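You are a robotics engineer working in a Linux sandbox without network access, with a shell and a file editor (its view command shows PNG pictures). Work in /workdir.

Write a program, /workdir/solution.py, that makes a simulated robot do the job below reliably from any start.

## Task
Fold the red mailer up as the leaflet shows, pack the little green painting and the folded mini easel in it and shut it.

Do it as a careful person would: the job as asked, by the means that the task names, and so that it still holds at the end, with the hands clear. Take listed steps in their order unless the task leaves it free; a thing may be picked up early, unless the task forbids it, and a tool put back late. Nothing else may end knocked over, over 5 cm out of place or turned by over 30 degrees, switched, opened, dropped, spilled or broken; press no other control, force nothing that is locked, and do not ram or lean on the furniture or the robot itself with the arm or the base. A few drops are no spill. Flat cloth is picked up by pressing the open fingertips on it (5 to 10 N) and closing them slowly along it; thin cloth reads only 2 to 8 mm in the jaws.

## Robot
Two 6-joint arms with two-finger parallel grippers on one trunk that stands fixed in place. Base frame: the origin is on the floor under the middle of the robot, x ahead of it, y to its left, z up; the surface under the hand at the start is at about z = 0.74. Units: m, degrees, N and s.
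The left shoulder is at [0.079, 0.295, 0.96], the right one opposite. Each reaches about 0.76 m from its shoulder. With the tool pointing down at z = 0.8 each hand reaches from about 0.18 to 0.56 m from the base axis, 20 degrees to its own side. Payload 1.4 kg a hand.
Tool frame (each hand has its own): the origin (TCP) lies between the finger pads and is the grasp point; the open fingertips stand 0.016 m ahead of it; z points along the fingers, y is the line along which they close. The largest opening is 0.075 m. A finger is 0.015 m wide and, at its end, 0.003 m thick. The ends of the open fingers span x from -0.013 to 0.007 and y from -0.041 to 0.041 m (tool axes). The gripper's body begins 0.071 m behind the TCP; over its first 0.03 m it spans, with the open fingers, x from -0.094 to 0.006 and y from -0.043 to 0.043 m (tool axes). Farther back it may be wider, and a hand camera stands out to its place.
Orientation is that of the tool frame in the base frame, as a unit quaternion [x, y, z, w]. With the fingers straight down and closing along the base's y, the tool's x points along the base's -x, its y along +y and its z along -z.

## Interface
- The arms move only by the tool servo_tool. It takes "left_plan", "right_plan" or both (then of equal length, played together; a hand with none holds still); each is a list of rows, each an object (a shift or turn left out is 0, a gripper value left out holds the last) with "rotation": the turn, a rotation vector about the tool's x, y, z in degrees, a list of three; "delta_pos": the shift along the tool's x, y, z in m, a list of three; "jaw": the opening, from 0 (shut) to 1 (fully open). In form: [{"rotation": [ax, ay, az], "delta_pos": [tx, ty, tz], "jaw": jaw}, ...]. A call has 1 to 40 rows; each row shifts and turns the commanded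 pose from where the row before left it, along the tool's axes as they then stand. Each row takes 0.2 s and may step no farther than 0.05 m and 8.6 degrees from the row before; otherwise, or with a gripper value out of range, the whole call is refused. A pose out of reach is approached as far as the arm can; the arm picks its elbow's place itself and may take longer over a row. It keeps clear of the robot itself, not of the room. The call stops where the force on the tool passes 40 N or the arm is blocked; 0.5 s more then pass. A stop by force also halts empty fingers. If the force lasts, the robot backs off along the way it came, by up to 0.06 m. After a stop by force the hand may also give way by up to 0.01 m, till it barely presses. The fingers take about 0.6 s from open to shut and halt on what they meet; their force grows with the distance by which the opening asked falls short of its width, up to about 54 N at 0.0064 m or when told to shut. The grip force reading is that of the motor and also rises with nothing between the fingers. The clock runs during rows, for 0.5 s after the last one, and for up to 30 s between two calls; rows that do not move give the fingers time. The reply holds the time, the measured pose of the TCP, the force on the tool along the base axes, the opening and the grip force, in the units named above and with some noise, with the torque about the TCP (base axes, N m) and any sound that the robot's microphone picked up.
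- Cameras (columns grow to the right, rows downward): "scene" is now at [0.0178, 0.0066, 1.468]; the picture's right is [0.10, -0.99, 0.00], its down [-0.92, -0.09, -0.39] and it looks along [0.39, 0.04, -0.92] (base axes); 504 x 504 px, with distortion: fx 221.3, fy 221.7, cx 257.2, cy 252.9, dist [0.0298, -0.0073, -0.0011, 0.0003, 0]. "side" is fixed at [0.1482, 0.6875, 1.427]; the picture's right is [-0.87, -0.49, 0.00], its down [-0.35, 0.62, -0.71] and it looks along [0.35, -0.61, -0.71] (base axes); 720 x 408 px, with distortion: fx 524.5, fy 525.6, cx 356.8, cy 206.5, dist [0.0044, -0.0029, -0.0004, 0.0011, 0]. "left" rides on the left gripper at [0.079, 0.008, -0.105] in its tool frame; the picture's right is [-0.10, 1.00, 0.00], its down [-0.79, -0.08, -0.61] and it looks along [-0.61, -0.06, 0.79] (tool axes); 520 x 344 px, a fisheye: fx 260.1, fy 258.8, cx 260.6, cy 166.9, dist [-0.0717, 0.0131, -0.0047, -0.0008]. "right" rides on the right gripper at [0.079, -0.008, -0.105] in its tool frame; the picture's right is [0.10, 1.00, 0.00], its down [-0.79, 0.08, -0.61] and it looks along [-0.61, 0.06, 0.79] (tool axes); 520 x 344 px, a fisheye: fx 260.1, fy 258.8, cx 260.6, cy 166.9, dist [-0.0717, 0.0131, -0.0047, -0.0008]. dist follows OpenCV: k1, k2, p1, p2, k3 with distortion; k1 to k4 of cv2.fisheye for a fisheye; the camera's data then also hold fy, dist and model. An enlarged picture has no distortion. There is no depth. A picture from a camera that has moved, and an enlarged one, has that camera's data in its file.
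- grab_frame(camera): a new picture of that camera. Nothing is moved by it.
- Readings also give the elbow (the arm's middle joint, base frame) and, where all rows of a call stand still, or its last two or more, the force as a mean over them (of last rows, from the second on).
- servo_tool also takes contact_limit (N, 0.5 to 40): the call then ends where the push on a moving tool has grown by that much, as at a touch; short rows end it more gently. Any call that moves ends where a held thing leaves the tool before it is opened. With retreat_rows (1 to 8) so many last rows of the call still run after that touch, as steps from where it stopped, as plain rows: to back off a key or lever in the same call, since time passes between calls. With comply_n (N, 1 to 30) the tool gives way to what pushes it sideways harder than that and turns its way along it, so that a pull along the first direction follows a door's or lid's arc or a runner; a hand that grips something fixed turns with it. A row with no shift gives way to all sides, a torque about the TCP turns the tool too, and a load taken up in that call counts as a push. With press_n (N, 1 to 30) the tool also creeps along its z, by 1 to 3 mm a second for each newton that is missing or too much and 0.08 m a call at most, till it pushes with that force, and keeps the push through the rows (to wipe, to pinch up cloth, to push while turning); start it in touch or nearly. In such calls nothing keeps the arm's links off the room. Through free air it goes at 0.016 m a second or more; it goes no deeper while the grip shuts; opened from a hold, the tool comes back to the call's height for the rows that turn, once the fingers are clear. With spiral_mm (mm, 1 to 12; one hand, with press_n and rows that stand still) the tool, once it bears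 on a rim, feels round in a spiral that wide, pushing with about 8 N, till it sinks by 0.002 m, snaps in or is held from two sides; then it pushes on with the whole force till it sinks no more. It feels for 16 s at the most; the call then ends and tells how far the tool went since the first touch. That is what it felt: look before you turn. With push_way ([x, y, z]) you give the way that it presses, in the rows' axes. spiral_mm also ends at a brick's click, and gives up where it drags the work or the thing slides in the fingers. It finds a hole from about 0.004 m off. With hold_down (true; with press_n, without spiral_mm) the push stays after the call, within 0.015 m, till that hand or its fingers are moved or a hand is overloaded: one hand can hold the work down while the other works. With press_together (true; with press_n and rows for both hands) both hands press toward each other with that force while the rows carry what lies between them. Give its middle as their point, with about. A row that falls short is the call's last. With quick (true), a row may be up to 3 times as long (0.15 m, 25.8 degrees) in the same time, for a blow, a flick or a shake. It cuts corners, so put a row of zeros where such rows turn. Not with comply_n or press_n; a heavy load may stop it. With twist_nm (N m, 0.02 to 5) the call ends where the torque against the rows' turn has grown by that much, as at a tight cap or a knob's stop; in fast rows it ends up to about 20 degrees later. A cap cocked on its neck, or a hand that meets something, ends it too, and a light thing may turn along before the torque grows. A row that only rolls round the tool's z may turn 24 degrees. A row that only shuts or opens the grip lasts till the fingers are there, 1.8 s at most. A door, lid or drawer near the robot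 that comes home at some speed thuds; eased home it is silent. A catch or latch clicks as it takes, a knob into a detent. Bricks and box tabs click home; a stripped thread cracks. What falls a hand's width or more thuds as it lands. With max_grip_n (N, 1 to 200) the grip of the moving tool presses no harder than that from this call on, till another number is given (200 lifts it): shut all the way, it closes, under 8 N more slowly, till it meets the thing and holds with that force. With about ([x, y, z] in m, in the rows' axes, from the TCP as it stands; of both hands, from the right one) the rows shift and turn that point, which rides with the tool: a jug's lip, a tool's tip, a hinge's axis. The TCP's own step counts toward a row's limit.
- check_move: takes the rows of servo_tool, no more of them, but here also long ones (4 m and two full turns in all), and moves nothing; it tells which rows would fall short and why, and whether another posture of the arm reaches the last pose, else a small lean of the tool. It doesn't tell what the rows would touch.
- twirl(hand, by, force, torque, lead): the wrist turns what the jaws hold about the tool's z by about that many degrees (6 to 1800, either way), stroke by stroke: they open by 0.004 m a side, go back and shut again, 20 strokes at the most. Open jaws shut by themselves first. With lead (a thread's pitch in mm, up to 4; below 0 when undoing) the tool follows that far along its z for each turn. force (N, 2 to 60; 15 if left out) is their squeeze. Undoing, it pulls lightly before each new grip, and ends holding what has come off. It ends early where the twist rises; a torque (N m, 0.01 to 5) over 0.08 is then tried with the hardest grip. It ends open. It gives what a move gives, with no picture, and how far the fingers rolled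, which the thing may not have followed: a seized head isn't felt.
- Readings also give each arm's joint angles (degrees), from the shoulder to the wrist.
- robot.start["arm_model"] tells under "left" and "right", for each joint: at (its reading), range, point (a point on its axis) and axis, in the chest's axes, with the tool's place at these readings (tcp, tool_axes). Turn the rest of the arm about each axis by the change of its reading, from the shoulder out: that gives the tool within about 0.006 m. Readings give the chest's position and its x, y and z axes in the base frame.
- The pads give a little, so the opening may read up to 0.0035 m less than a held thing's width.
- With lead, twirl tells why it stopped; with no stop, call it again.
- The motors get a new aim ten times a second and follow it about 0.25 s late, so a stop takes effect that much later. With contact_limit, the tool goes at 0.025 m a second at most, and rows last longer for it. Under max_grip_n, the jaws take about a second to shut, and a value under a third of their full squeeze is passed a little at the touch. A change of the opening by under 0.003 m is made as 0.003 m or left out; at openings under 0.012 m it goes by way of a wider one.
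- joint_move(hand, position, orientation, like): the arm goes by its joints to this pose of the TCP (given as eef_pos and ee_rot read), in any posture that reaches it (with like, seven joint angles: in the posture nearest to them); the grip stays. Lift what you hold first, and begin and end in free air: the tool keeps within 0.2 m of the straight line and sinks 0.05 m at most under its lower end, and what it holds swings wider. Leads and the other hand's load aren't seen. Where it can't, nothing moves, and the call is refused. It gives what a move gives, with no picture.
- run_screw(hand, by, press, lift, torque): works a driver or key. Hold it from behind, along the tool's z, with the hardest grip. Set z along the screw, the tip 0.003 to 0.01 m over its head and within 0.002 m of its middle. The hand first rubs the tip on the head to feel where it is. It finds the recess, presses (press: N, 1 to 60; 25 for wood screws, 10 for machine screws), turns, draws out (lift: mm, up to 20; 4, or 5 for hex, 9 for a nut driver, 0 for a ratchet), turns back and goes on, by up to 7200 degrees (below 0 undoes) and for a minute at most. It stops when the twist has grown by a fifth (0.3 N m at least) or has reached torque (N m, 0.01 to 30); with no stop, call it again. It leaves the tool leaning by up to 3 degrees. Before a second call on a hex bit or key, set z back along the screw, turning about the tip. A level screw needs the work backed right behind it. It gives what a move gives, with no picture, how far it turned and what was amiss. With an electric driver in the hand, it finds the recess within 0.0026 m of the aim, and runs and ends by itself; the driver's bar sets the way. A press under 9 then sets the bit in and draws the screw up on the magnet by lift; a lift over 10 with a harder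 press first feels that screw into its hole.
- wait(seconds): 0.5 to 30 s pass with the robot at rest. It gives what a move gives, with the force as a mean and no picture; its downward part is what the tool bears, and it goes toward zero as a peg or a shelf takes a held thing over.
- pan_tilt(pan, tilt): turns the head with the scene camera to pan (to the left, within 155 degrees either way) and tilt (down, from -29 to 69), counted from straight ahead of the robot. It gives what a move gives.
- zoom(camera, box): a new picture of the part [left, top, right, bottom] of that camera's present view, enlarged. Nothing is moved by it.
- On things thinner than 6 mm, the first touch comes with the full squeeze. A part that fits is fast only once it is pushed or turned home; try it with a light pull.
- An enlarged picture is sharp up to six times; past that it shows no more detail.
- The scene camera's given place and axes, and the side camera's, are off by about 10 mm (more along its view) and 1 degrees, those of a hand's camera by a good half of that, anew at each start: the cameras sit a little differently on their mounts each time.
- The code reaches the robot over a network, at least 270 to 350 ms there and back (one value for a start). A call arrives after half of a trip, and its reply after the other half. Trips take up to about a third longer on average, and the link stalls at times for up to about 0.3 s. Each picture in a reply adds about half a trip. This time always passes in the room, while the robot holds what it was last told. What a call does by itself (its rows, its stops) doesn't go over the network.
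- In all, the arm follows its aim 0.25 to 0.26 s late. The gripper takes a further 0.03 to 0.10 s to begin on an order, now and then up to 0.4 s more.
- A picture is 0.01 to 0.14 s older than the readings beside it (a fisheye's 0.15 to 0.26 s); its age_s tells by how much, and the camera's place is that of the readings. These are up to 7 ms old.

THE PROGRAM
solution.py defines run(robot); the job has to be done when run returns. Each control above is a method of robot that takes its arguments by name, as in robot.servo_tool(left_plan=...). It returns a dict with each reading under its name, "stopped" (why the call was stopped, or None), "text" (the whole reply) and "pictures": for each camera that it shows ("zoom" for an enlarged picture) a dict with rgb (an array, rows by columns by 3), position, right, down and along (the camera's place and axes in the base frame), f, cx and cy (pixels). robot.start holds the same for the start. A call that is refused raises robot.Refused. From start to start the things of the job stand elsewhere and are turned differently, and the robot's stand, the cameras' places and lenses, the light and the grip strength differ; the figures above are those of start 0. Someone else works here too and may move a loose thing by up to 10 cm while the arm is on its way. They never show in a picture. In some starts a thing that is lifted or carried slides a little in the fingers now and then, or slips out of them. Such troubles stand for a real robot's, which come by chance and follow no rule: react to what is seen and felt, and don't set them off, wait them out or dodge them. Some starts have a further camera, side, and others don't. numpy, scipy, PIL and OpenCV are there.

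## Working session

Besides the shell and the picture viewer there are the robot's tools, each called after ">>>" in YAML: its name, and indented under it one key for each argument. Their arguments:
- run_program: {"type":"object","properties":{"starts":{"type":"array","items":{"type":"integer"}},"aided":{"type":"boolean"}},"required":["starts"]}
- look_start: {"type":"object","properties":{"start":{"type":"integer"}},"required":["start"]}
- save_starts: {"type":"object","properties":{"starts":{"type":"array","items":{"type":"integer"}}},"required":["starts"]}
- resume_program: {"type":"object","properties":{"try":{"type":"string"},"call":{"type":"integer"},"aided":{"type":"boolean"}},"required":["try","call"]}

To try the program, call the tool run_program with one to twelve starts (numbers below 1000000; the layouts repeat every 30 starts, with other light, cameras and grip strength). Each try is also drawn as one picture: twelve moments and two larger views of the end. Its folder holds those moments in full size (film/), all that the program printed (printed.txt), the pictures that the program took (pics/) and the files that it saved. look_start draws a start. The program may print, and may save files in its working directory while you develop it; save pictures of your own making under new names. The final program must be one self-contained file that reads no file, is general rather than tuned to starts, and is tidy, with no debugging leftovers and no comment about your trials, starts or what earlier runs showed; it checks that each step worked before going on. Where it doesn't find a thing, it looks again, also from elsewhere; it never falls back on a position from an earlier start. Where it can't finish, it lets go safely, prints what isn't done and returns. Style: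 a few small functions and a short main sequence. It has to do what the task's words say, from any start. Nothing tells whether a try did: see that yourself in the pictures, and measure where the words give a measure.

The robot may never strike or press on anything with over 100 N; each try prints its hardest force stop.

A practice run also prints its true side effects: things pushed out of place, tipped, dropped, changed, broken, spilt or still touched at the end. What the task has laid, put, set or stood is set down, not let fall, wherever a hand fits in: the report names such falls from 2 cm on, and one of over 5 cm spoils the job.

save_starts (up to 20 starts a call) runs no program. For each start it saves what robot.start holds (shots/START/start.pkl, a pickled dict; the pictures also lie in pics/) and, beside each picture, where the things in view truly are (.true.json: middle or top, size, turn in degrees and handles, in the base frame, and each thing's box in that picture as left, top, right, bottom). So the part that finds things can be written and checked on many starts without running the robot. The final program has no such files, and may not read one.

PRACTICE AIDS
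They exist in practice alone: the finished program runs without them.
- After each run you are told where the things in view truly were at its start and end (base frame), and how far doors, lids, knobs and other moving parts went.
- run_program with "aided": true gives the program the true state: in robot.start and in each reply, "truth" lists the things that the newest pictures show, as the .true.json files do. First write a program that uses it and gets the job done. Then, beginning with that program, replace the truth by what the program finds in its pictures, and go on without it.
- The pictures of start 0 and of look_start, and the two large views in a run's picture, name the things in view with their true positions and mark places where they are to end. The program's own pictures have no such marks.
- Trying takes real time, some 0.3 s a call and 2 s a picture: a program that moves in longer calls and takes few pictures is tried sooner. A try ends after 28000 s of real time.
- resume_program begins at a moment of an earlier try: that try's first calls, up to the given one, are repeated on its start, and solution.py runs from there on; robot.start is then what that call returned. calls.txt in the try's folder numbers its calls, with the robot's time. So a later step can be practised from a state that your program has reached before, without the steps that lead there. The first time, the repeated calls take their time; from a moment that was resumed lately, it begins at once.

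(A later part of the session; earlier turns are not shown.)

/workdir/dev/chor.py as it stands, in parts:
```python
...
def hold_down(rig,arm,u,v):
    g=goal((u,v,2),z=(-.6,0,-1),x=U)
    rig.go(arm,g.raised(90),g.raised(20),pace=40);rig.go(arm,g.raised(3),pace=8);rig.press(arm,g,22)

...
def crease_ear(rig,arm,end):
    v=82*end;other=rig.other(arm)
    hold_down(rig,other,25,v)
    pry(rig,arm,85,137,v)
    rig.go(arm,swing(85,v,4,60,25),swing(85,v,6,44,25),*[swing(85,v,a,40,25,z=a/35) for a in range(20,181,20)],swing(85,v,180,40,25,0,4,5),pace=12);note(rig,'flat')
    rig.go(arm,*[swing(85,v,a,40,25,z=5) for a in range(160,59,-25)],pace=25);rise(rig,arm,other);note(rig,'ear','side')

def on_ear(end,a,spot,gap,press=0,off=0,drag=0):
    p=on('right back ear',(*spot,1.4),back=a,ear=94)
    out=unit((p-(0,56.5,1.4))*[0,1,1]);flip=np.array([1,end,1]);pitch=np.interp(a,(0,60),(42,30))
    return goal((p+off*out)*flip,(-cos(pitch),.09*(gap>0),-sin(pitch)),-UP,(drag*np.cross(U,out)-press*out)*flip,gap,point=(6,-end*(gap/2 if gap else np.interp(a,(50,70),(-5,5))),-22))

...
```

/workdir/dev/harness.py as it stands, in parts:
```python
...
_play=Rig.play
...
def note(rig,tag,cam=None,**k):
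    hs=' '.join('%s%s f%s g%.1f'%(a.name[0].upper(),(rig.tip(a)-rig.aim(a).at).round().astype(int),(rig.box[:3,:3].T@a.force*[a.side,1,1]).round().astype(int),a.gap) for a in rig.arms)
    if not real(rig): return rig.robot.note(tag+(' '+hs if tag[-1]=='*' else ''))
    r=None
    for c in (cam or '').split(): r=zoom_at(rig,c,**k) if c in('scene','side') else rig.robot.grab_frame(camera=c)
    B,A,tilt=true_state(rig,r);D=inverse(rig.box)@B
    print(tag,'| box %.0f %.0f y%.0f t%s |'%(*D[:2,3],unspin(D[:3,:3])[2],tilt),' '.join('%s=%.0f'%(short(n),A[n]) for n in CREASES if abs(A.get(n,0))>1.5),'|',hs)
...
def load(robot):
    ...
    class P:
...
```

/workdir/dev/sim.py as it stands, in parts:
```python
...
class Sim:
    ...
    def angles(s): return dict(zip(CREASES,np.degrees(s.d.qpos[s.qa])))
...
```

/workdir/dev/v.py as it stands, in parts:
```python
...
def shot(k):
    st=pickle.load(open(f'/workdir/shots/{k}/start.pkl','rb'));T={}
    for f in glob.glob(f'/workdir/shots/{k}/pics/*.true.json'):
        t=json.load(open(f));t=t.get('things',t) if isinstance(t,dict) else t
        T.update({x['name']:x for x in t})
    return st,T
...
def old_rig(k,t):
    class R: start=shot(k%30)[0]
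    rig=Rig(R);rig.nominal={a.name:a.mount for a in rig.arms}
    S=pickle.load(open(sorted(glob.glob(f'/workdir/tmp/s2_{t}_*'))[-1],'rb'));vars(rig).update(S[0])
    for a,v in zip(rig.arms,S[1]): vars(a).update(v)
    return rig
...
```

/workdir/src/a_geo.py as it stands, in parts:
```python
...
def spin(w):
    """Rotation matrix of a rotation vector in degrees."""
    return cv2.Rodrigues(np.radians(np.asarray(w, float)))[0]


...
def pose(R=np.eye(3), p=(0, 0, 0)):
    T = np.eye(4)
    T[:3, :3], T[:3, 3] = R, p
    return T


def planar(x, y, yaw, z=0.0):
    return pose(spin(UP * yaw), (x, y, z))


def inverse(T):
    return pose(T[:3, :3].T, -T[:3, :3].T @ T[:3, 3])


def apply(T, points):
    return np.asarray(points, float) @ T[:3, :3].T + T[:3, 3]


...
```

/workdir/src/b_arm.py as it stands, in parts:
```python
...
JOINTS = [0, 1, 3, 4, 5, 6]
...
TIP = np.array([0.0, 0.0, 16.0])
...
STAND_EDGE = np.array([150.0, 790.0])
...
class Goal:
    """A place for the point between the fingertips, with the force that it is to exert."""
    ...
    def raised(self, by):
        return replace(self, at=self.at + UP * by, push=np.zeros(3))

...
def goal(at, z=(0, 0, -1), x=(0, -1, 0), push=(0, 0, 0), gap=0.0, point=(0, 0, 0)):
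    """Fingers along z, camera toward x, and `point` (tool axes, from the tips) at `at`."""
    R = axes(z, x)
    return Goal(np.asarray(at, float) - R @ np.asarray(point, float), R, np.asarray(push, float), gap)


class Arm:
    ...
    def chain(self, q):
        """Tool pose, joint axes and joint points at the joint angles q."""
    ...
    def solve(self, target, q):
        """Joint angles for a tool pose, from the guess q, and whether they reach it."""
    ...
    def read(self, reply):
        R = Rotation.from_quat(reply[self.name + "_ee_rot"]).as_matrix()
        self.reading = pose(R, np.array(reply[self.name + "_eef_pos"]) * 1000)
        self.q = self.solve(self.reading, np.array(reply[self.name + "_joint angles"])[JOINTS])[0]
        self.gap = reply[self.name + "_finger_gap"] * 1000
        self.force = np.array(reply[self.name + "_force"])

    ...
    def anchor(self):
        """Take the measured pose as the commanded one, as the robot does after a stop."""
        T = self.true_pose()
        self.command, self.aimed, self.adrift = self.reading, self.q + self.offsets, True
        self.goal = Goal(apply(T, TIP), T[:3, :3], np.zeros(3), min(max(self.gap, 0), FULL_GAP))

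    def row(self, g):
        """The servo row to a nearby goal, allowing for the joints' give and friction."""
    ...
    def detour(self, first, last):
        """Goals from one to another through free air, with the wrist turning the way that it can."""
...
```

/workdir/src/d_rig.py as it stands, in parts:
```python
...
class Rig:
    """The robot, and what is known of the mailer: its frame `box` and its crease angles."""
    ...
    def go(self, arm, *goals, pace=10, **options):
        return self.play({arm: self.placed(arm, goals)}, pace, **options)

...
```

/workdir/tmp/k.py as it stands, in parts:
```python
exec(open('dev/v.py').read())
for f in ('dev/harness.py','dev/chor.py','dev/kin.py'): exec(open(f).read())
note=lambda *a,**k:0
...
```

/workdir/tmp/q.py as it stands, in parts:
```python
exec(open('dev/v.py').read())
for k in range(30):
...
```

View /workdir/tmp/a.png

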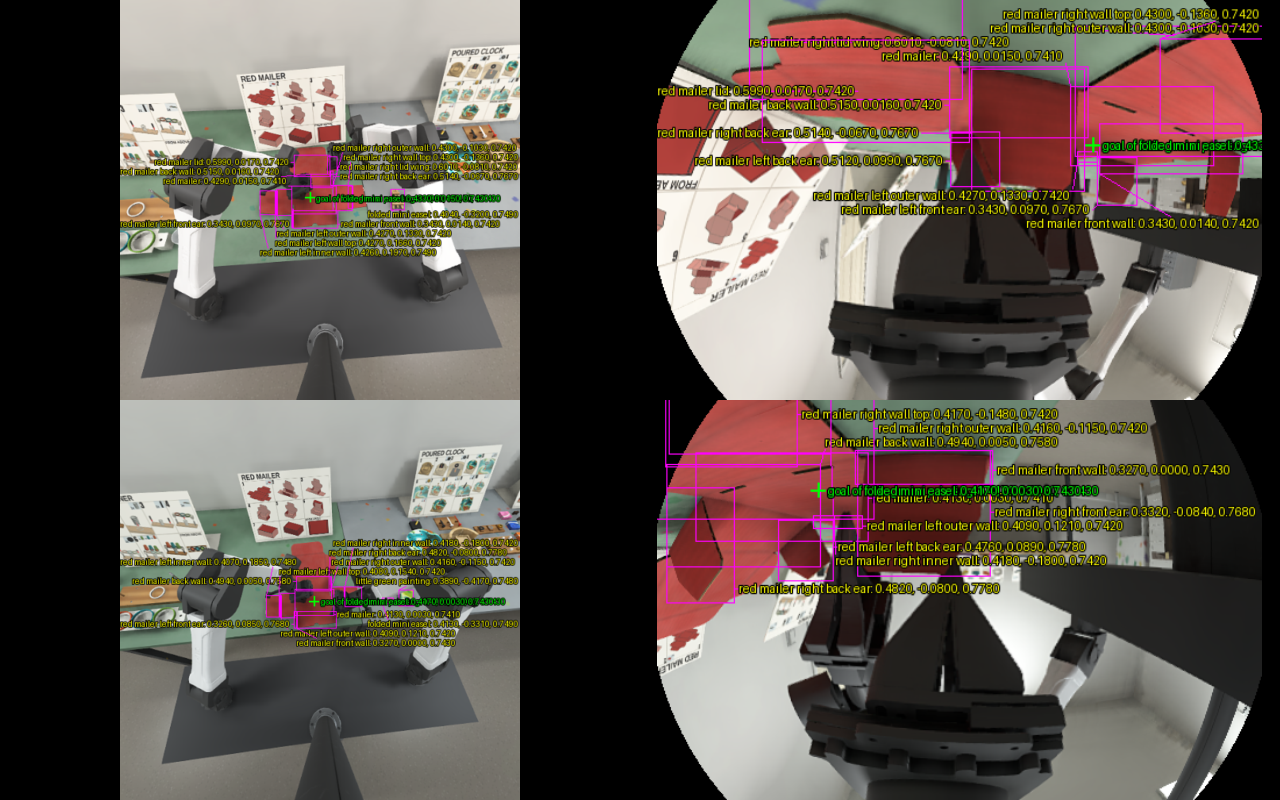

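```bash
cd /workdir; ./sv 066_start5; ls runs/066_start5/pics | head -8 | tr '\n' ' '; cat > dev/e10.py <<'E'
def run(robot):
    rig=load(robot);L,R=rig.left,rig.right
    def at(a,*k): return on_ear(1,a,(124,105),0,*k)
    note(rig,'start');hold_down(rig,L,35,0);note(rig,'held')
    rig.go(R,at(0,0,15).raised(70),at(0,0,15),pace=30);note(rig,'over')
    try:
        for g in (at(0,3),*[at(a,5,0,2.5) for a in range(0,61,10)]):
            rig.go(R,g);note(rig,'w')
    except Failed as e: print(e)
    note(rig,'end','left scene side' if 'side' in rig.cams else 'left scene')
E
./mk2 dev/e10.py
```

```text
/workdir/runs/066_start5
cal:45 aside:70 room:102 cal2:143 crease_ear:161 crease_ear:179 again:181 crease_ear:199 crease_ear:217 lip:232 
000_left.json 000_left.png 000_right.json 000_right.png 000_scene.json 000_scene.png 000_side.json 000_side.png 
```

>>> resume_program:
  try: "066_start5"
  call: 232
  aided: true

```text
start 5: the program ran to its end; ended at 559 s after 27 calls; force stops 0; side effects: mailer is still touched; mailer right back ear is still touched; picture: runs/067_start5/film.png
truly, at the start (base frame, m): red mailer middle [0.384, 0.215, 0.741], turned -75.0 degrees; little green painting middle [0.294, -0.011, 0.748], turned -44.0 degrees; red mailer inside top [0.388, 0.216, 0.743], turned -75.0 degrees; folded mini easel middle [0.467, -0.094, 0.749], turned -11.0 degrees; red mailer front wall middle [0.302, 0.192, 0.741], turned to 0.0 degrees (shut 90.0, open 0.0); red mailer left front ear middle [0.274, 0.299, 0.741], turned to -0.0 degrees (shut 90.0, open 0.0); red mailer left outer wall middle [0.353, 0.329, 0.741], turned to -0.0 degrees (shut 90.0, open 0.0); red mailer right front ear middle [0.332, 0.087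, 0.741], turned to -0.0 degrees (shut 90.0, open 0.0); red mailer left wall top middle [0.344, 0.361, 0.741], turned to 0.0 degrees (shut 90.0, open 0.0); red mailer back wall middle [0.468, 0.238, 0.741], turned to -0.0 degrees (shut 90.0, open 0.0); red mailer right outer wall middle [0.416, 0.101, 0.741], turned to -0.0 degrees (shut 90.0, open 0.0); red mailer left back ear middle [0.437, 0.344, 0.741], turned to 0.0 degrees (shut 90.0, open 0.0); red mailer left inner wall middle [0.336, 0.392, 0.741], turned to 0.0 degrees (shut 90.0, open 0.0); red mailer right wall top middle [0.424, 0.07, 0.741], turned to 0.0 degrees (shut 90.0, open 0.0); red mailer right back ear middle [0.495, 0.132, 0.741], turned to 0.0 degrees (shut 90.0, open 0.0); poured clock face middle [0.565, -0.585, 0.788], turned -90.0 degrees
truly, at the end (base frame, m): red mailer middle [0.429, 0.015, 0.741], turned -89.0 degrees; little green painting middle [0.41, -0.409, 0.748], turned -108.0 degrees; red mailer inside top [0.433, 0.015, 0.743], turned -89.0 degrees; folded mini easel middle [0.404, -0.32, 0.749], turned -93.0 degrees; red mailer right back ear middle [0.492, -0.066, 0.778], turned to 99.0 degrees (shut 90.0, open 0.0); red mailer left back ear middle [0.491, 0.098, 0.779], turned to 95.0 degrees (shut 90.0, open 0.0); red mailer left outer wall middle [0.428, 0.133, 0.742], turned to 0.1 degrees (shut 90.0, open 0.0); red mailer right lid wing middle [0.575, -0.082, 0.814], turned to 0.2 degrees (shut 90.0, open 0.0); red mailer back wall middle [0.508, 0.016, 0.76], turned to 39.2 degrees (shut 90.0, open 0.0); red mailer left front ear middle [0.343, 0.097, 0.766], turned to 94.8 degrees (shut 90.0, open 0.0); red mailer front wall middle [0.343, 0.014, 0.742], turned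 to 0.1 degrees (shut 90.0, open 0.0); red mailer lid middle [0.574, 0.016, 0.813], turned to -0.5 degrees (shut 90.0, open 0.0); red mailer left wall top middle [0.427, 0.166, 0.742], turned to 3.1 degrees (shut 90.0, open 0.0); red mailer right outer wall middle [0.43, -0.103, 0.742], turned to 0.3 degrees (shut 90.0, open 0.0); red mailer right wall top middle [0.43, -0.136, 0.742], turned to -0.1 degrees (shut 90.0, open 0.0); red mailer left inner wall middle [0.427, 0.197, 0.749], turned to 11.4 degrees (shut 90.0, open 0.0)
truly, parts that move: red mailer front wall turns from 90 (shut) to 0 (open) degrees: 0 at the start, 0 to 0.1 on the way, 0.1 at the end; red mailer left front ear turns from 90 (shut) to 0 (open) degrees: -0 at the start, -0 to 172 on the way, 94.8 at the end; red mailer left outer wall turns from 90 (shut) to 0 (open) degrees: -0 at the start, -0 to 0.1 on the way, 0.1 at the end; red mailer right front ear turns from 90 (shut) to 0 (open) degrees: -0 at the start, -0 to 172 on the way, 94.9 at the end; red mailer left wall top turns from 90 (shut) to 0 (open) degrees: 0 at the start, -0.1 to 16.7 on the way, 3.1 at the end; red mailer back wall turns from 90 (shut) to 0 (open) degrees: -0 at the start, -0 to 39.2 on the way, 39.2 at the end; red mailer right outer wall turns from 90 (shut) to 0 (open) degrees: -0 at the start, -0 to 0.3 on the way, 0.3 at the end; red mailer left back ear turns from 90 (shut) to 0 (open) degrees: 0 at the start, -0.1 to 172 on the way, 95 at the end
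start | box -6 3 y1 t0 | rfe=95 rbe=95 lfe=95 lbe=95 lt=3 li=11 | R[ 8 -1 -8] f[-1  3  0] g0.0 L[ 1 -3  0] f[ 0 -1  0] g0.0
held | box -6 3 y1 t0 | rfe=95 rbe=95 lfe=95 lbe=95 lt=3 li=11 | R[ 8 -2 -7] f[-1  3  0] g0.0 L[ 3 -5 -3] f[ 4 -2 27] g0.0
over | box -6 3 y1 t0 | rbe=95 lfe=95 lbe=95 lt=3 li=11 | R[ 4 -1 -1] f[0 1 2] g0.0 L[ 3 -5 -3] f[ 4 -1 27] g0.0
w | box -6 3 y1 t0 | rbe=98 lfe=95 lbe=95 lt=3 li=11 | R[ 4  1 -2] f[-1  5  1] g0.0 L[ 3 -5 -3] f[ 5 -1 27] g0.0
w | box -6 3 y1 t0 | rbe=98 lfe=95 lbe=95 lt=3 li=11 | R[ 3 -1 -2] f[0 2 1] g0.0 L[ 3 -5 -4] f[ 4 -2 28] g0.0
w | box -6 3 y1 t0 | back=6 rbe=96 lfe=95 lbe=95 lt=3 li=11 | R[ 5  3 -5] f[-1  8  0] g0.0 L[ 3 -5 -3] f[ 5 -1 28] g0.0
w | box -6 2 y0 t0 | back=11 rbe=94 lfe=95 lbe=95 lt=3 li=11 | R[ 6  7 -7] f[ 0  9 -1] g0.0 L[ 3 -5 -4] f[ 4 -2 28] g0.0
w | box -5 1 y-1 t0 | back=14 rbe=93 lfe=95 lbe=95 lt=3 li=11 | R[ 9 10 -8] f[ 0  7 -2] g0.0 L[ 3 -6 -3] f[ 3 -1 27] g0.0
w | box -5 -0 y-1 t0 | back=17 rbe=93 lfe=95 lbe=95 lt=3 li=11 | R[ 9 14 -8] f[0 9 0] g0.0 L[ 2 -6 -3] f[ 4 -2 28] g0.0
w | box -5 -0 y-1 t0 | back=24 rbe=96 lfe=95 lbe=95 lt=3 li=11 | R[ 8 18 -5] f[2 9 2] g0.0 L[ 2 -7 -3] f[ 4 -3 27] g0.0
w | box -5 -0 y-1 t0 | back=39 rbe=99 lfe=95 lbe=95 lt=3 li=11 | R[ 5 18  1] f[1 8 5] g0.0 L[ 2 -7 -3] f[ 4 -1 28] g0.0
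end | box -5 -0 y-1 t0 | back=39 rbe=99 lfe=95 lbe=95 lt=3 li=11 | R[ 5 18  1] f[1 8 5] g0.0 L[ 2 -7 -3] f[ 4 -1 28] g0.0
```

```bash
cd /workdir; cat > dev/kin.py <<'E'
class Sim:
    """kinematics only: records margins of the commanded path"""
    class Refused(Exception): pass
    def __init__(s):
        s.start=pickle.load(open('/workdir/shots/14/start.pkl','rb'));s.M={};s.step=''
    def attach(s,rig):
        s.rig=rig;s.cmd={a.name:a.command for a in rig.arms};s.q={a.name:a.solve(a.command,a.aimed)[0] for a in rig.arms}
    def put(s,k,v,at=None):
        k=s.step,k
        if v<s.M.get(k,(1e9,))[0]: s.M[k]=v,at
    def reply(s):
        r={'stopped':None,'text':''}
        for a in s.rig.arms:
            q=a.aimed-a.offsets;T=a.chain(q)[0];h=a.name
            r.update({h+'_eef_pos':T[:3,3]/1000,h+'_ee_rot':Rotation.from_matrix(T[:3,:3]).as_quat(),h+'_joint angles':np.insert(q,2,0),h+'_finger_gap':a.goal.gap/1000,h+'_force':np.zeros(3)})
        return r
    def wait(s,**k): return s.reply()
    joint_move=wait
    def servo_tool(s,left_plan=None,right_plan=None,**k):
        t=np.linspace(0,1,9)[:,None];r=np.repeat([62,62,50,50],9);P=dict(left=left_plan,right=right_plan)
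        for i in range(len(left_plan or right_plan)):
            for a in s.rig.arms:
                h=a.name
                if not P[h] or 'rotation' not in P[h][i]: continue
                w=P[h][i];s.cmd[h]=s.cmd[h]@pose(spin(w['rotation']),np.array(w['delta_pos'])*1000);q0=s.q[h];q=s.q[h]=a.solve(s.cmd[h],s.q[h])[0]
                at=tuple(int(x) for x in apply(inverse(s.rig.box)@s.cmd[h],TIP));m=np.abs(q-a.limits).min(0)
                s.put(h[0]+'J%d'%(JOINTS[m.argmin()]+1),m.min()-4,at);s.put(h[0]+'elbow',q[2]-ELBOW,at)
                s.put(h[0]+'stand',np.linalg.norm(((s.cmd[h]@a.mount)[[0,2],3]-STAND_EDGE).clip(0))-75,at)
                s.put(h[0]+'row',min(8.3-np.linalg.norm(w['rotation']),49-1000*np.linalg.norm(w['delta_pos']),25-np.abs(q-q0).max()),at)
            Q=[np.vstack([p[i]*(1-t)+p[i+1]*t for i in (1,2,3,4)]) for p in [a.chain(s.q[a.name])[2] for a in s.rig.arms]]
            s.put('arms',(np.linalg.norm(Q[0][:,None]-Q[1][None],axis=2)-r[:,None]-r[None]).min()-ARMS,at)
        return s.reply()
    def report(s,below=0): return ' '.join('%s.%s=%.0f%s'%(*k,v[0],str(v[1]).replace(' ','')) for k,v in s.M.items() if v[0]<below)
ELBOW,ARMS=37,5
E
cat > tmp/x.py <<'E'
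exec(open('dev/v.py').read())
for f in ('dev/chor.py','dev/kin.py'): exec(open(f).read())
note=lambda *a,**k:0
for k,n,side,end in ((5,-4,0,1),(5,-3,1,1),(5,3,0,-1),(5,4,1,-1),(4,-1,0,1),(4,3,0,-1),(4,4,1,-1),(17,-1,0,1),(17,3,0,-1),(17,4,1,-1),(1,3,0,-1),(1,-1,1,-1),(9,-1,0,-1)):
    l=open(f'runs/066_start{k}/saved.txt').read().split('\n')[:-1][n].split();rig=old_rig(k,l[2]);rig.robot=s=Sim()
    for a in rig.arms: a.goal=Goal(**a.goal)
    s.attach(rig);crease_ear(rig,rig.arms[side],end);print(k,l[1],side,end,s.report(15))
E
python3 tmp/x.py
```

```text
5 again 0 1 .lrow=2(-201,-18,166) .arms=-14(86,88,31) .relbow=-2(86,88,31) .rrow=2(190,3,154)
5 crease_ear 1 1 .relbow=7(13,83,126) .rrow=2(191,-13,165) .arms=-14(-101,85,29) .lrow=3(-201,-2,154)
5 cal2 0 -1 .lrow=1(-201,-30,167) .arms=-12(87,-68,29) .rrow=2(188,-34,150)
5 crease_ear 1 -1 .rrow=2(191,-25,166) .arms=-8(-96,-72,28) .lrow=3(-181,-53,128)
4 again 0 1 .lrow=2(-190,-5,166) .arms=-11(99,86,31) .rrow=3(200,-5,156)
4 cal2 0 -1 .lrow=1(-190,-21,167) .arms=-11(92,-72,28) .rrow=2(196,-39,152)
4 crease_ear 1 -1 .rrow=2(200,-30,169) .arms=-7(-86,-65,29) .lrow=3(-170,-44,128)
17 again 0 1 .lrow=2(-194,-5,167) .arms=-10(90,95,29) .rrow=3(193,8,157)
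17 cal2 0 -1 .lrow=1(-194,-17,167) .arms=-12(84,-65,26) .rrow=2(189,-29,150)
17 crease_ear 1 -1 .rrow=2(195,-19,169) .arms=-3(-87,-63,27) .lrow=3(-155,-55,108)
1 cal2 0 -1 .lrow=1(-200,-35,166) .arms=-6(96,-69,31) .rstand=10(50,-77,-2) .rrow=2(192,-40,149)
1 crease_ear 1 -1 .rrow=2(195,-31,165) .arms=-21(-92,-74,29) .lstand=-11(-147,-85,2) .lrow=3(-179,-57,128)
9 cal2 0 -1 .lrow=1(-195,-47,167) .arms=-11(105,-79,33) .rstand=-13(153,-95,0) .rrow=1(200,-54,146)
```

```bash
cd /workdir; cat > tmp/x.py <<'E'
exec(open('dev/v.py').read())
for f in ('dev/chor.py','dev/kin.py'): exec(open(f).read())
note=lambda *a,**k:0
s=Sim();rig=Rig(s);s.attach(rig);L,R=rig.left,rig.right;rig.box=planar(400,10,-90,740);rig.angles.update(front=44,back=35,flap=55)
seq=[(park,L,R),(rise,L,R)]+[(crease_ear,a,e) for a in (R,L) for e in (1,-1)]+[(lip,L),(crease_wall,R,1),(crease_wall,R,-1),(lip,R,True),(pinch_front,R),(hold_ears,L),(let_go_front,R),(raise_side,R),(roll_side,R),(seat,R),(hold_side,R),(let_go_ears,L),(raise_side,L),(roll_side,L),(seat,L),(rise,L),(let_go_side,R),(hold_lid,L),(crease_wing,R),(let_go,L),(crease_wing,L),(let_go_wing,R),(crease_flap,R),(rise,R),(hold_top,R),(let_go_wing,L),(tuck,L)]
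out=[];_play=Rig.play
def play(r,plans,*a,**k):
    for i in range(max(map(len,plans.values()))): out.append((s.step,[(plans[x][min(i,len(plans[x])-1)] if x in plans else x.goal) for x in r.arms]))
    return _play(r,plans,*a,**k)
Rig.play=play
for f,*a in seq: s.step=f.__name__;f(rig,*a)
print(s.report());print({k[0]:round(v[0]) for k,v in s.M.items() if k[1]=='arms'})
out=[(n,[vars(g) for g in G]) for n,G in out if np.linalg.norm(G[0].at-G[1].at)<190]
rng=np.random.default_rng(0);names=sorted({n for n,_ in out});pick=[]
for n in names+['crease_ear']*4:
    c=[o for o in out if o[0]==n];pick+=[c[i] for i in rng.integers(len(c),size=14)]
print(len(pick));pickle.dump(pick,open('tmp/pairs.pkl','wb'))
E
python3 tmp/x.py; cat > dev/e11.py <<'E'
def run(robot):
    rig=Rig(robot);rng=np.random.default_rng(1);res=[]
    for n,G in pickle.load(open('/workdir/tmp/pairs.pkl','rb')):
        rows={};Q={}
        try:
            for a,g in zip(rig.arms,G):
                a.anchor();g=Goal(**g);g=replace(g,at=g.at+rng.normal(size=3)*[12,5,5]+[0,-40*a.side,0],R=spin(rng.normal(size=3)*5)@g.R,push=np.zeros(3))
                P=a.detour(a.goal,g)+[replace(g,at=g.at+[0,3.5*i*a.side,0]) for i in range(1,33)];rows[a.name+'_plan']=[];Q[a.name]=[]
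                for p in P: rows[a.name+'_plan'].append(a.row(p));Q[a.name].append(a.solve(a.command,a.aimed)[0])
        except Failed: continue
        try: res.append((n,Q,[g['gap'] for g in G],robot.check_move(**rows)['text']))
        except robot.Refused as e: print(e)
    pickle.dump(res,open('res.pkl','wb'));print(len(res),res[0][3][:600],res[50][3][:600])
E
./mk2 dev/e11.py
```

```text
Traceback (most recent call last):
  File "/workdir/tmp/x.py", line 11, in <module>
    for f,*a in seq: s.step=f.__name__;f(rig,*a)
                                       ~^^^^^^^^
  File "<string>", line 93, in seat
  File "/workdir/src/d_rig.py", line 52, in grip
    self.take(self.robot.servo_tool(**{arm.name + "_plan": [{"jaw": gap / FULL_GAP}]}, max_grip_n=force))
              ~~~~~~~~~~~~~~~~~~~~~^^^^^^^^^^^^^^^^^^^^^^^^^^^^^^^^^^^^^^^^^^^^^^^^^^^^^^^^^^^^^^^^^^^^^
  File "<string>", line 31, in servo_tool
UnboundLocalError: cannot access local variable 'at' where it is not associated with a value
```

>>> run_program:
  starts: [14]
  aided: true

```text
start 14: the program crashed; ended at 0 s after 0 calls; force stops 0; side effects: none; picture: runs/068_start14/film.png
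truly, at the start (base frame, m): red mailer middle [0.397, 0.016, 0.741], turned -98.0 degrees; little green painting middle [0.405, -0.271, 0.748], turned 179.0 degrees; red mailer inside top [0.401, 0.016, 0.743], turned -98.0 degrees; folded mini easel middle [0.51, -0.235, 0.749], turned -61.0 degrees; drain hopper middle [0.335, 0.54, 0.765], turned -90.0 degrees; red mailer right inner wall middle [0.37, -0.165, 0.741], turned to 0.0 degrees (shut 90.0, open 0.0); catch beaker middle [0.335, 0.315, 0.775], turned -90.0 degrees; red mailer right wall top middle [0.375, -0.133, 0.741], turned to 0.0 degrees (shut 90.0, open 0.0); thumb nut middle [0.431, 0.315, 0.757], turned -90.0 degrees; red mailer right outer wall middle [0.38, -0.1, 0.741], turned to -0.0 degrees (shut 90.0, open 0.0); thumb nut middle [0.483, 0.315, 0.757], turned -90.0 degrees; spacer tube middle [0.529, 0.315, 0.787], turned -90.0 degrees; red mailer right back ear middle [0.465, -0.104, 0.741], turned to 0.0 degrees (shut 90.0, open 0.0); red mailer right front ear middle [0.297, -0.08, 0.741], turned to -0.0 degrees (shut 90.0, open 0.0); peg board middle [0.505, 0.315, 0.753], turned -90.0 degrees; spacer tube middle [0.579, 0.315, 0.787], turned -90.0 degrees
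truly, at the end (base frame, m): red mailer middle [0.397, 0.016, 0.741], turned -98.0 degrees; little green painting middle [0.405, -0.271, 0.748], turned 179.0 degrees; red mailer inside top [0.401, 0.016, 0.743], turned -98.0 degrees; folded mini easel middle [0.51, -0.235, 0.749], turned -61.0 degrees; drain hopper middle [0.335, 0.54, 0.765], turned -90.0 degrees; red mailer right inner wall middle [0.37, -0.165, 0.741], turned to 0.0 degrees (shut 90.0, open 0.0); catch beaker middle [0.335, 0.315, 0.775], turned -90.0 degrees; red mailer right wall top middle [0.375, -0.133, 0.741], turned to 0.0 degrees (shut 90.0, open 0.0); thumb nut middle [0.431, 0.315, 0.757], turned -90.0 degrees; red mailer right outer wall middle [0.38, -0.1, 0.741], turned to -0.0 degrees (shut 90.0, open 0.0); thumb nut middle [0.483, 0.315, 0.757], turned -90.0 degrees; spacer tube middle [0.529, 0.315, 0.787], turned -90.0 degrees; red mailer right back ear middle [0.465, -0.104, 0.741], turned to 0.0 degrees (shut 90.0, open 0.0); red mailer right front ear middle [0.297, -0.08, 0.741], turned to -0.0 degrees (shut 90.0, open 0.0); peg board middle [0.505, 0.315, 0.753], turned -90.0 degrees; spacer tube middle [0.579, 0.315, 0.787], turned -90.0 degrees
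truly, parts that move: red mailer right inner wall turns from 90 (shut) to 0 (open) degrees: 0 at the start, 0 to 0 on the way, 0 at the end; red mailer right wall top turns from 90 (shut) to 0 (open) degrees: 0 at the start, 0 to 0 on the way, 0 at the end; red mailer right outer wall turns from 90 (shut) to 0 (open) degrees: -0 at the start, -0 to -0 on the way, -0 at the end; red mailer right back ear turns from 90 (shut) to 0 (open) degrees: 0 at the start, 0 to 0 on the way, 0 at the end; red mailer right front ear turns from 90 (shut) to 0 (open) degrees: -0 at the start, -0 to -0 on the way, -0 at the end
Traceback (most recent call last):
  File "solution.py", line 1204, in run
    for n,G in pickle.load(open('/workdir/tmp/pairs.pkl','rb')):
                           ~~~~^^^^^^^^^^^^^^^^^^^^^^^^^^^^^^^
FileNotFoundError: [Errno 2] No such file or directory: '/workdir/tmp/pairs.pkl'
```

```bash
cd /workdir; sed -i 's/P=dict(left=left_plan,right=right_plan)/P=dict(left=left_plan,right=right_plan);at=None/' dev/kin.py; python3 tmp/x.py; wc -l solution.py
```

```text
clicks 0
clicks 0
crease_ear.arms=-13(97,83,29)
{'park': 476, 'rise': 41, 'crease_ear': -13, 'lip': 82, 'crease_wall': 127, 'pinch_front': 54, 'hold_ears': 136, 'let_go_front': 146, 'raise_side': 81, 'roll_side': 6, 'seat': 23, 'hold_side': 143, 'let_go_ears': 124, 'let_go_side': 211, 'hold_lid': 331, 'crease_wing': 233, 'let_go': 240, 'let_go_wing': 238, 'crease_flap': 197, 'hold_top': 263, 'tuck': 141}
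294
1214 solution.py
```

>>> run_program:
  starts: [14]
  aided: true

```text
start 14: the program ran to its end; ended at 136 s after 290 calls; force stops 0; side effects: none; picture: runs/069_start14/film.png
truly, at the start (base frame, m): red mailer middle [0.397, 0.016, 0.741], turned -98.0 degrees; little green painting middle [0.405, -0.271, 0.748], turned 179.0 degrees; red mailer inside top [0.401, 0.016, 0.743], turned -98.0 degrees; folded mini easel middle [0.51, -0.235, 0.749], turned -61.0 degrees; drain hopper middle [0.335, 0.54, 0.765], turned -90.0 degrees; red mailer right inner wall middle [0.37, -0.165, 0.741], turned to 0.0 degrees (shut 90.0, open 0.0); catch beaker middle [0.335, 0.315, 0.775], turned -90.0 degrees; red mailer right wall top middle [0.375, -0.133, 0.741], turned to 0.0 degrees (shut 90.0, open 0.0); thumb nut middle [0.431, 0.315, 0.757], turned -90.0 degrees; red mailer right outer wall middle [0.38, -0.1, 0.741], turned to -0.0 degrees (shut 90.0, open 0.0); thumb nut middle [0.483, 0.315, 0.757], turned -90.0 degrees; spacer tube middle [0.529, 0.315, 0.787], turned -90.0 degrees; red mailer right back ear middle [0.465, -0.104, 0.741], turned to 0.0 degrees (shut 90.0, open 0.0); red mailer right front ear middle [0.297, -0.08, 0.741], turned to -0.0 degrees (shut 90.0, open 0.0); peg board middle [0.505, 0.315, 0.753], turned -90.0 degrees; spacer tube middle [0.579, 0.315, 0.787], turned -90.0 degrees
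truly, at the end (base frame, m): red mailer middle [0.397, 0.016, 0.741], turned -98.0 degrees; little green painting middle [0.405, -0.271, 0.748], turned 179.0 degrees; red mailer inside top [0.401, 0.016, 0.743], turned -98.0 degrees; folded mini easel middle [0.51, -0.235, 0.749], turned -61.0 degrees; drain hopper middle [0.335, 0.54, 0.765], turned -90.0 degrees; red mailer right inner wall middle [0.37, -0.165, 0.741], turned to 0.0 degrees (shut 90.0, open 0.0); catch beaker middle [0.335, 0.315, 0.775], turned -90.0 degrees; red mailer right wall top middle [0.375, -0.133, 0.741], turned to 0.0 degrees (shut 90.0, open 0.0); thumb nut middle [0.431, 0.315, 0.757], turned -90.0 degrees; red mailer right outer wall middle [0.38, -0.1, 0.741], turned to -0.0 degrees (shut 90.0, open 0.0); thumb nut middle [0.483, 0.315, 0.757], turned -90.0 degrees; spacer tube middle [0.529, 0.315, 0.787], turned -90.0 degrees; red mailer right back ear middle [0.465, -0.104, 0.741], turned to 0.0 degrees (shut 90.0, open 0.0); red mailer right front ear middle [0.297, -0.08, 0.741], turned to -0.0 degrees (shut 90.0, open 0.0); peg board middle [0.505, 0.315, 0.753], turned -90.0 degrees; spacer tube middle [0.579, 0.315, 0.787], turned -90.0 degrees
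truly, parts that move: red mailer right inner wall turns from 90 (shut) to 0 (open) degrees: 0 at the start, 0 to 0 on the way, 0 at the end; red mailer right wall top turns from 90 (shut) to 0 (open) degrees: 0 at the start, 0 to 0 on the way, 0 at the end; red mailer right outer wall turns from 90 (shut) to 0 (open) degrees: -0 at the start, -0 to -0 on the way, -0 at the end; red mailer right back ear turns from 90 (shut) to 0 (open) degrees: 0 at the start, 0 to 0 on the way, 0 at the end; red mailer right front ear turns from 90 (shut) to 0 (open) degrees: -0 at the start, -0 to -0 on the way, -0 at the end
290 every row is in reach every row is in reach
```

```bash
cd /workdir; python3 - <<'E'
import pickle,re,collections
res=pickle.load(open('runs/069_start14/res.pkl','rb'))
print(collections.Counter((r[0],'other arm' in r[3]) for r in res))
for r in [r for r in res if 'every' not in r[3]][:40:10]: print(r[0],r[3][:500])
E
```

```text
Counter({('crease_ear', False): 58, ('crease_wall', False): 14, ('crease_wing', False): 14, ('hold_ears', False): 14, ('let_go', False): 14, ('let_go_wing', False): 14, ('raise_side', False): 14, ('roll_side', False): 14, ('tuck', False): 14, ('crease_flap', False): 13, ('hold_side', False): 13, ('hold_top', False): 13, ('let_go_ears', False): 13, ('let_go_front', False): 13, ('rise', False): 13, ('seat', False): 12, ('pinch_front', False): 11, ('crease_ear', True): 9, ('pinch_front', True): 3, ('seat', True): 2, ('crease_flap', True): 1, ('hold_side', True): 1, ('let_go_ears', True): 1, ('let_go_front', True): 1, ('rise', True): 1})
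crease_ear right hand would fall short: row 23 (row 23: the arm would meet the other arm; short by 0.004 m and 0.0 degrees; another posture of the arm reaches the last pose)
seat left hand would fall short: row 27 (row 27: the arm would meet the other arm; short by 0.003 m and 0.0 degrees; another posture of the arm reaches the last pose)
```

```bash
cd /workdir; cat > tmp/y.py <<'E'
exec(open('dev/v.py').read())
import re
class R: start=shot(14)[0]
rig=Rig(R);res=pickle.load(open('runs/069_start14/res.pkl','rb'))
t=np.linspace(0,1,9)[:,None]
def segs(a,q):
    T,_,p=a.chain(q);S=[(p[1],p[2]),(p[2],p[3]),(p[3],p[4]),(p[4],p[5]),(p[5],T[:3,3]),(p[5],(T@a.mount)[:3,3])]
    return np.array([x*(1-t)+y*t for x,y in S])
def dist(qr,ql): return np.linalg.norm(segs(rig.right,qr)[:,None,:,None]-segs(rig.left,ql)[None,:,None,:],axis=-1).min((2,3))
rr=np.array([62,62,50,50]);mg=lambda D:(D[:4,:4]-rr-rr[:,None]).min()
print('links',np.linalg.norm(np.diff(rig.right.points,axis=0),axis=1))
ok=[]
for n,Q,gaps,txt in res:
    m=re.search(r'(\w+) hand would.*?\(row (\d+): the arm would meet the other',txt)
    if m:
        i=int(m[2])-1;D=dist(Q['right'][i],Q['left'][i]);D2=dist(Q['right'][i],rig.left.q) if m[1]=='right' else dist(rig.right.q,Q['left'][i])
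        print(n,m[1],i,'planned %.0f min %.0f %s | present %.0f min %.0f'%(mg(D),D.min(),np.unravel_index(D.argmin(),D.shape),mg(D2),D2.min()))
    elif 'every' in txt: D=dist(Q['right'][-1],Q['left'][-1]);ok.append((mg(D),D.min()))
print(np.sort(np.array(ok),0)[:20].T)
E
python3 tmp/y.py | sed 's/np.int64//g'
```

```text
links [ 45.5 264.  252.3  83.8  53.1]
crease_ear right 22 planned -6 min 94 ((2), (2)) | present 383 min 486
crease_flap left 37 planned 50 min 43 ((4), (4)) | present 251 min 284
hold_side right 32 planned 2 min 63 ((4), (4)) | present 304 min 410
let_go_ears right 27 planned 45 min 84 ((4), (4)) | present 313 min 412
let_go_front left 36 planned -7 min 35 ((4), (4)) | present 279 min 296
pinch_front right 38 planned -4 min 76 ((4), (4)) | present 284 min 396
pinch_front right 32 planned -7 min 54 ((4), (4)) | present 299 min 415
pinch_front right 30 planned -9 min 73 ((4), (4)) | present 333 min 444
rise right 18 planned -6 min 97 ((2), (2)) | present 321 min 419
seat left 31 planned 9 min 63 ((4), (4)) | present 265 min 310
seat left 26 planned -4 min 96 ((2), (2)) | present 193 min 276
crease_ear left 29 planned -2 min 17 ((4), (4)) | present 227 min 297
crease_ear right 37 planned -13 min 69 ((4), (4)) | present 388 min 490
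crease_ear right 33 planned -6 min 46 ((4), (4)) | present 293 min 411
crease_ear left 34 planned -6 min 77 ((4), (4)) | present 185 min 244
crease_ear left 38 planned 11 min 29 ((4), (4)) | present 169 min 277
crease_ear left 36 planned -12 min 10 ((4), (4)) | present 202 min 251
crease_ear left 24 planned -4 min 96 ((2), (2)) | present 221 min 327
crease_ear left 33 planned -9 min 77 ((4), (4)) | present 242 min 323
[[-114.8 -104.5  -96.6  -96.6  -96.2  -96.2  -96.1  -96.   -95.3  -92.2  -92.   -91.8  -90.   -89.2  -88.8  -87.1  -86.1  -85.   -84.7  -84.7]
 [   2.     2.5    3.4    3.4    3.7    3.7    3.7    3.7    3.8    3.9    4.     4.     4.7    5.1    5.2    5.7    6.3    6.4    6.8    7. ]]
```

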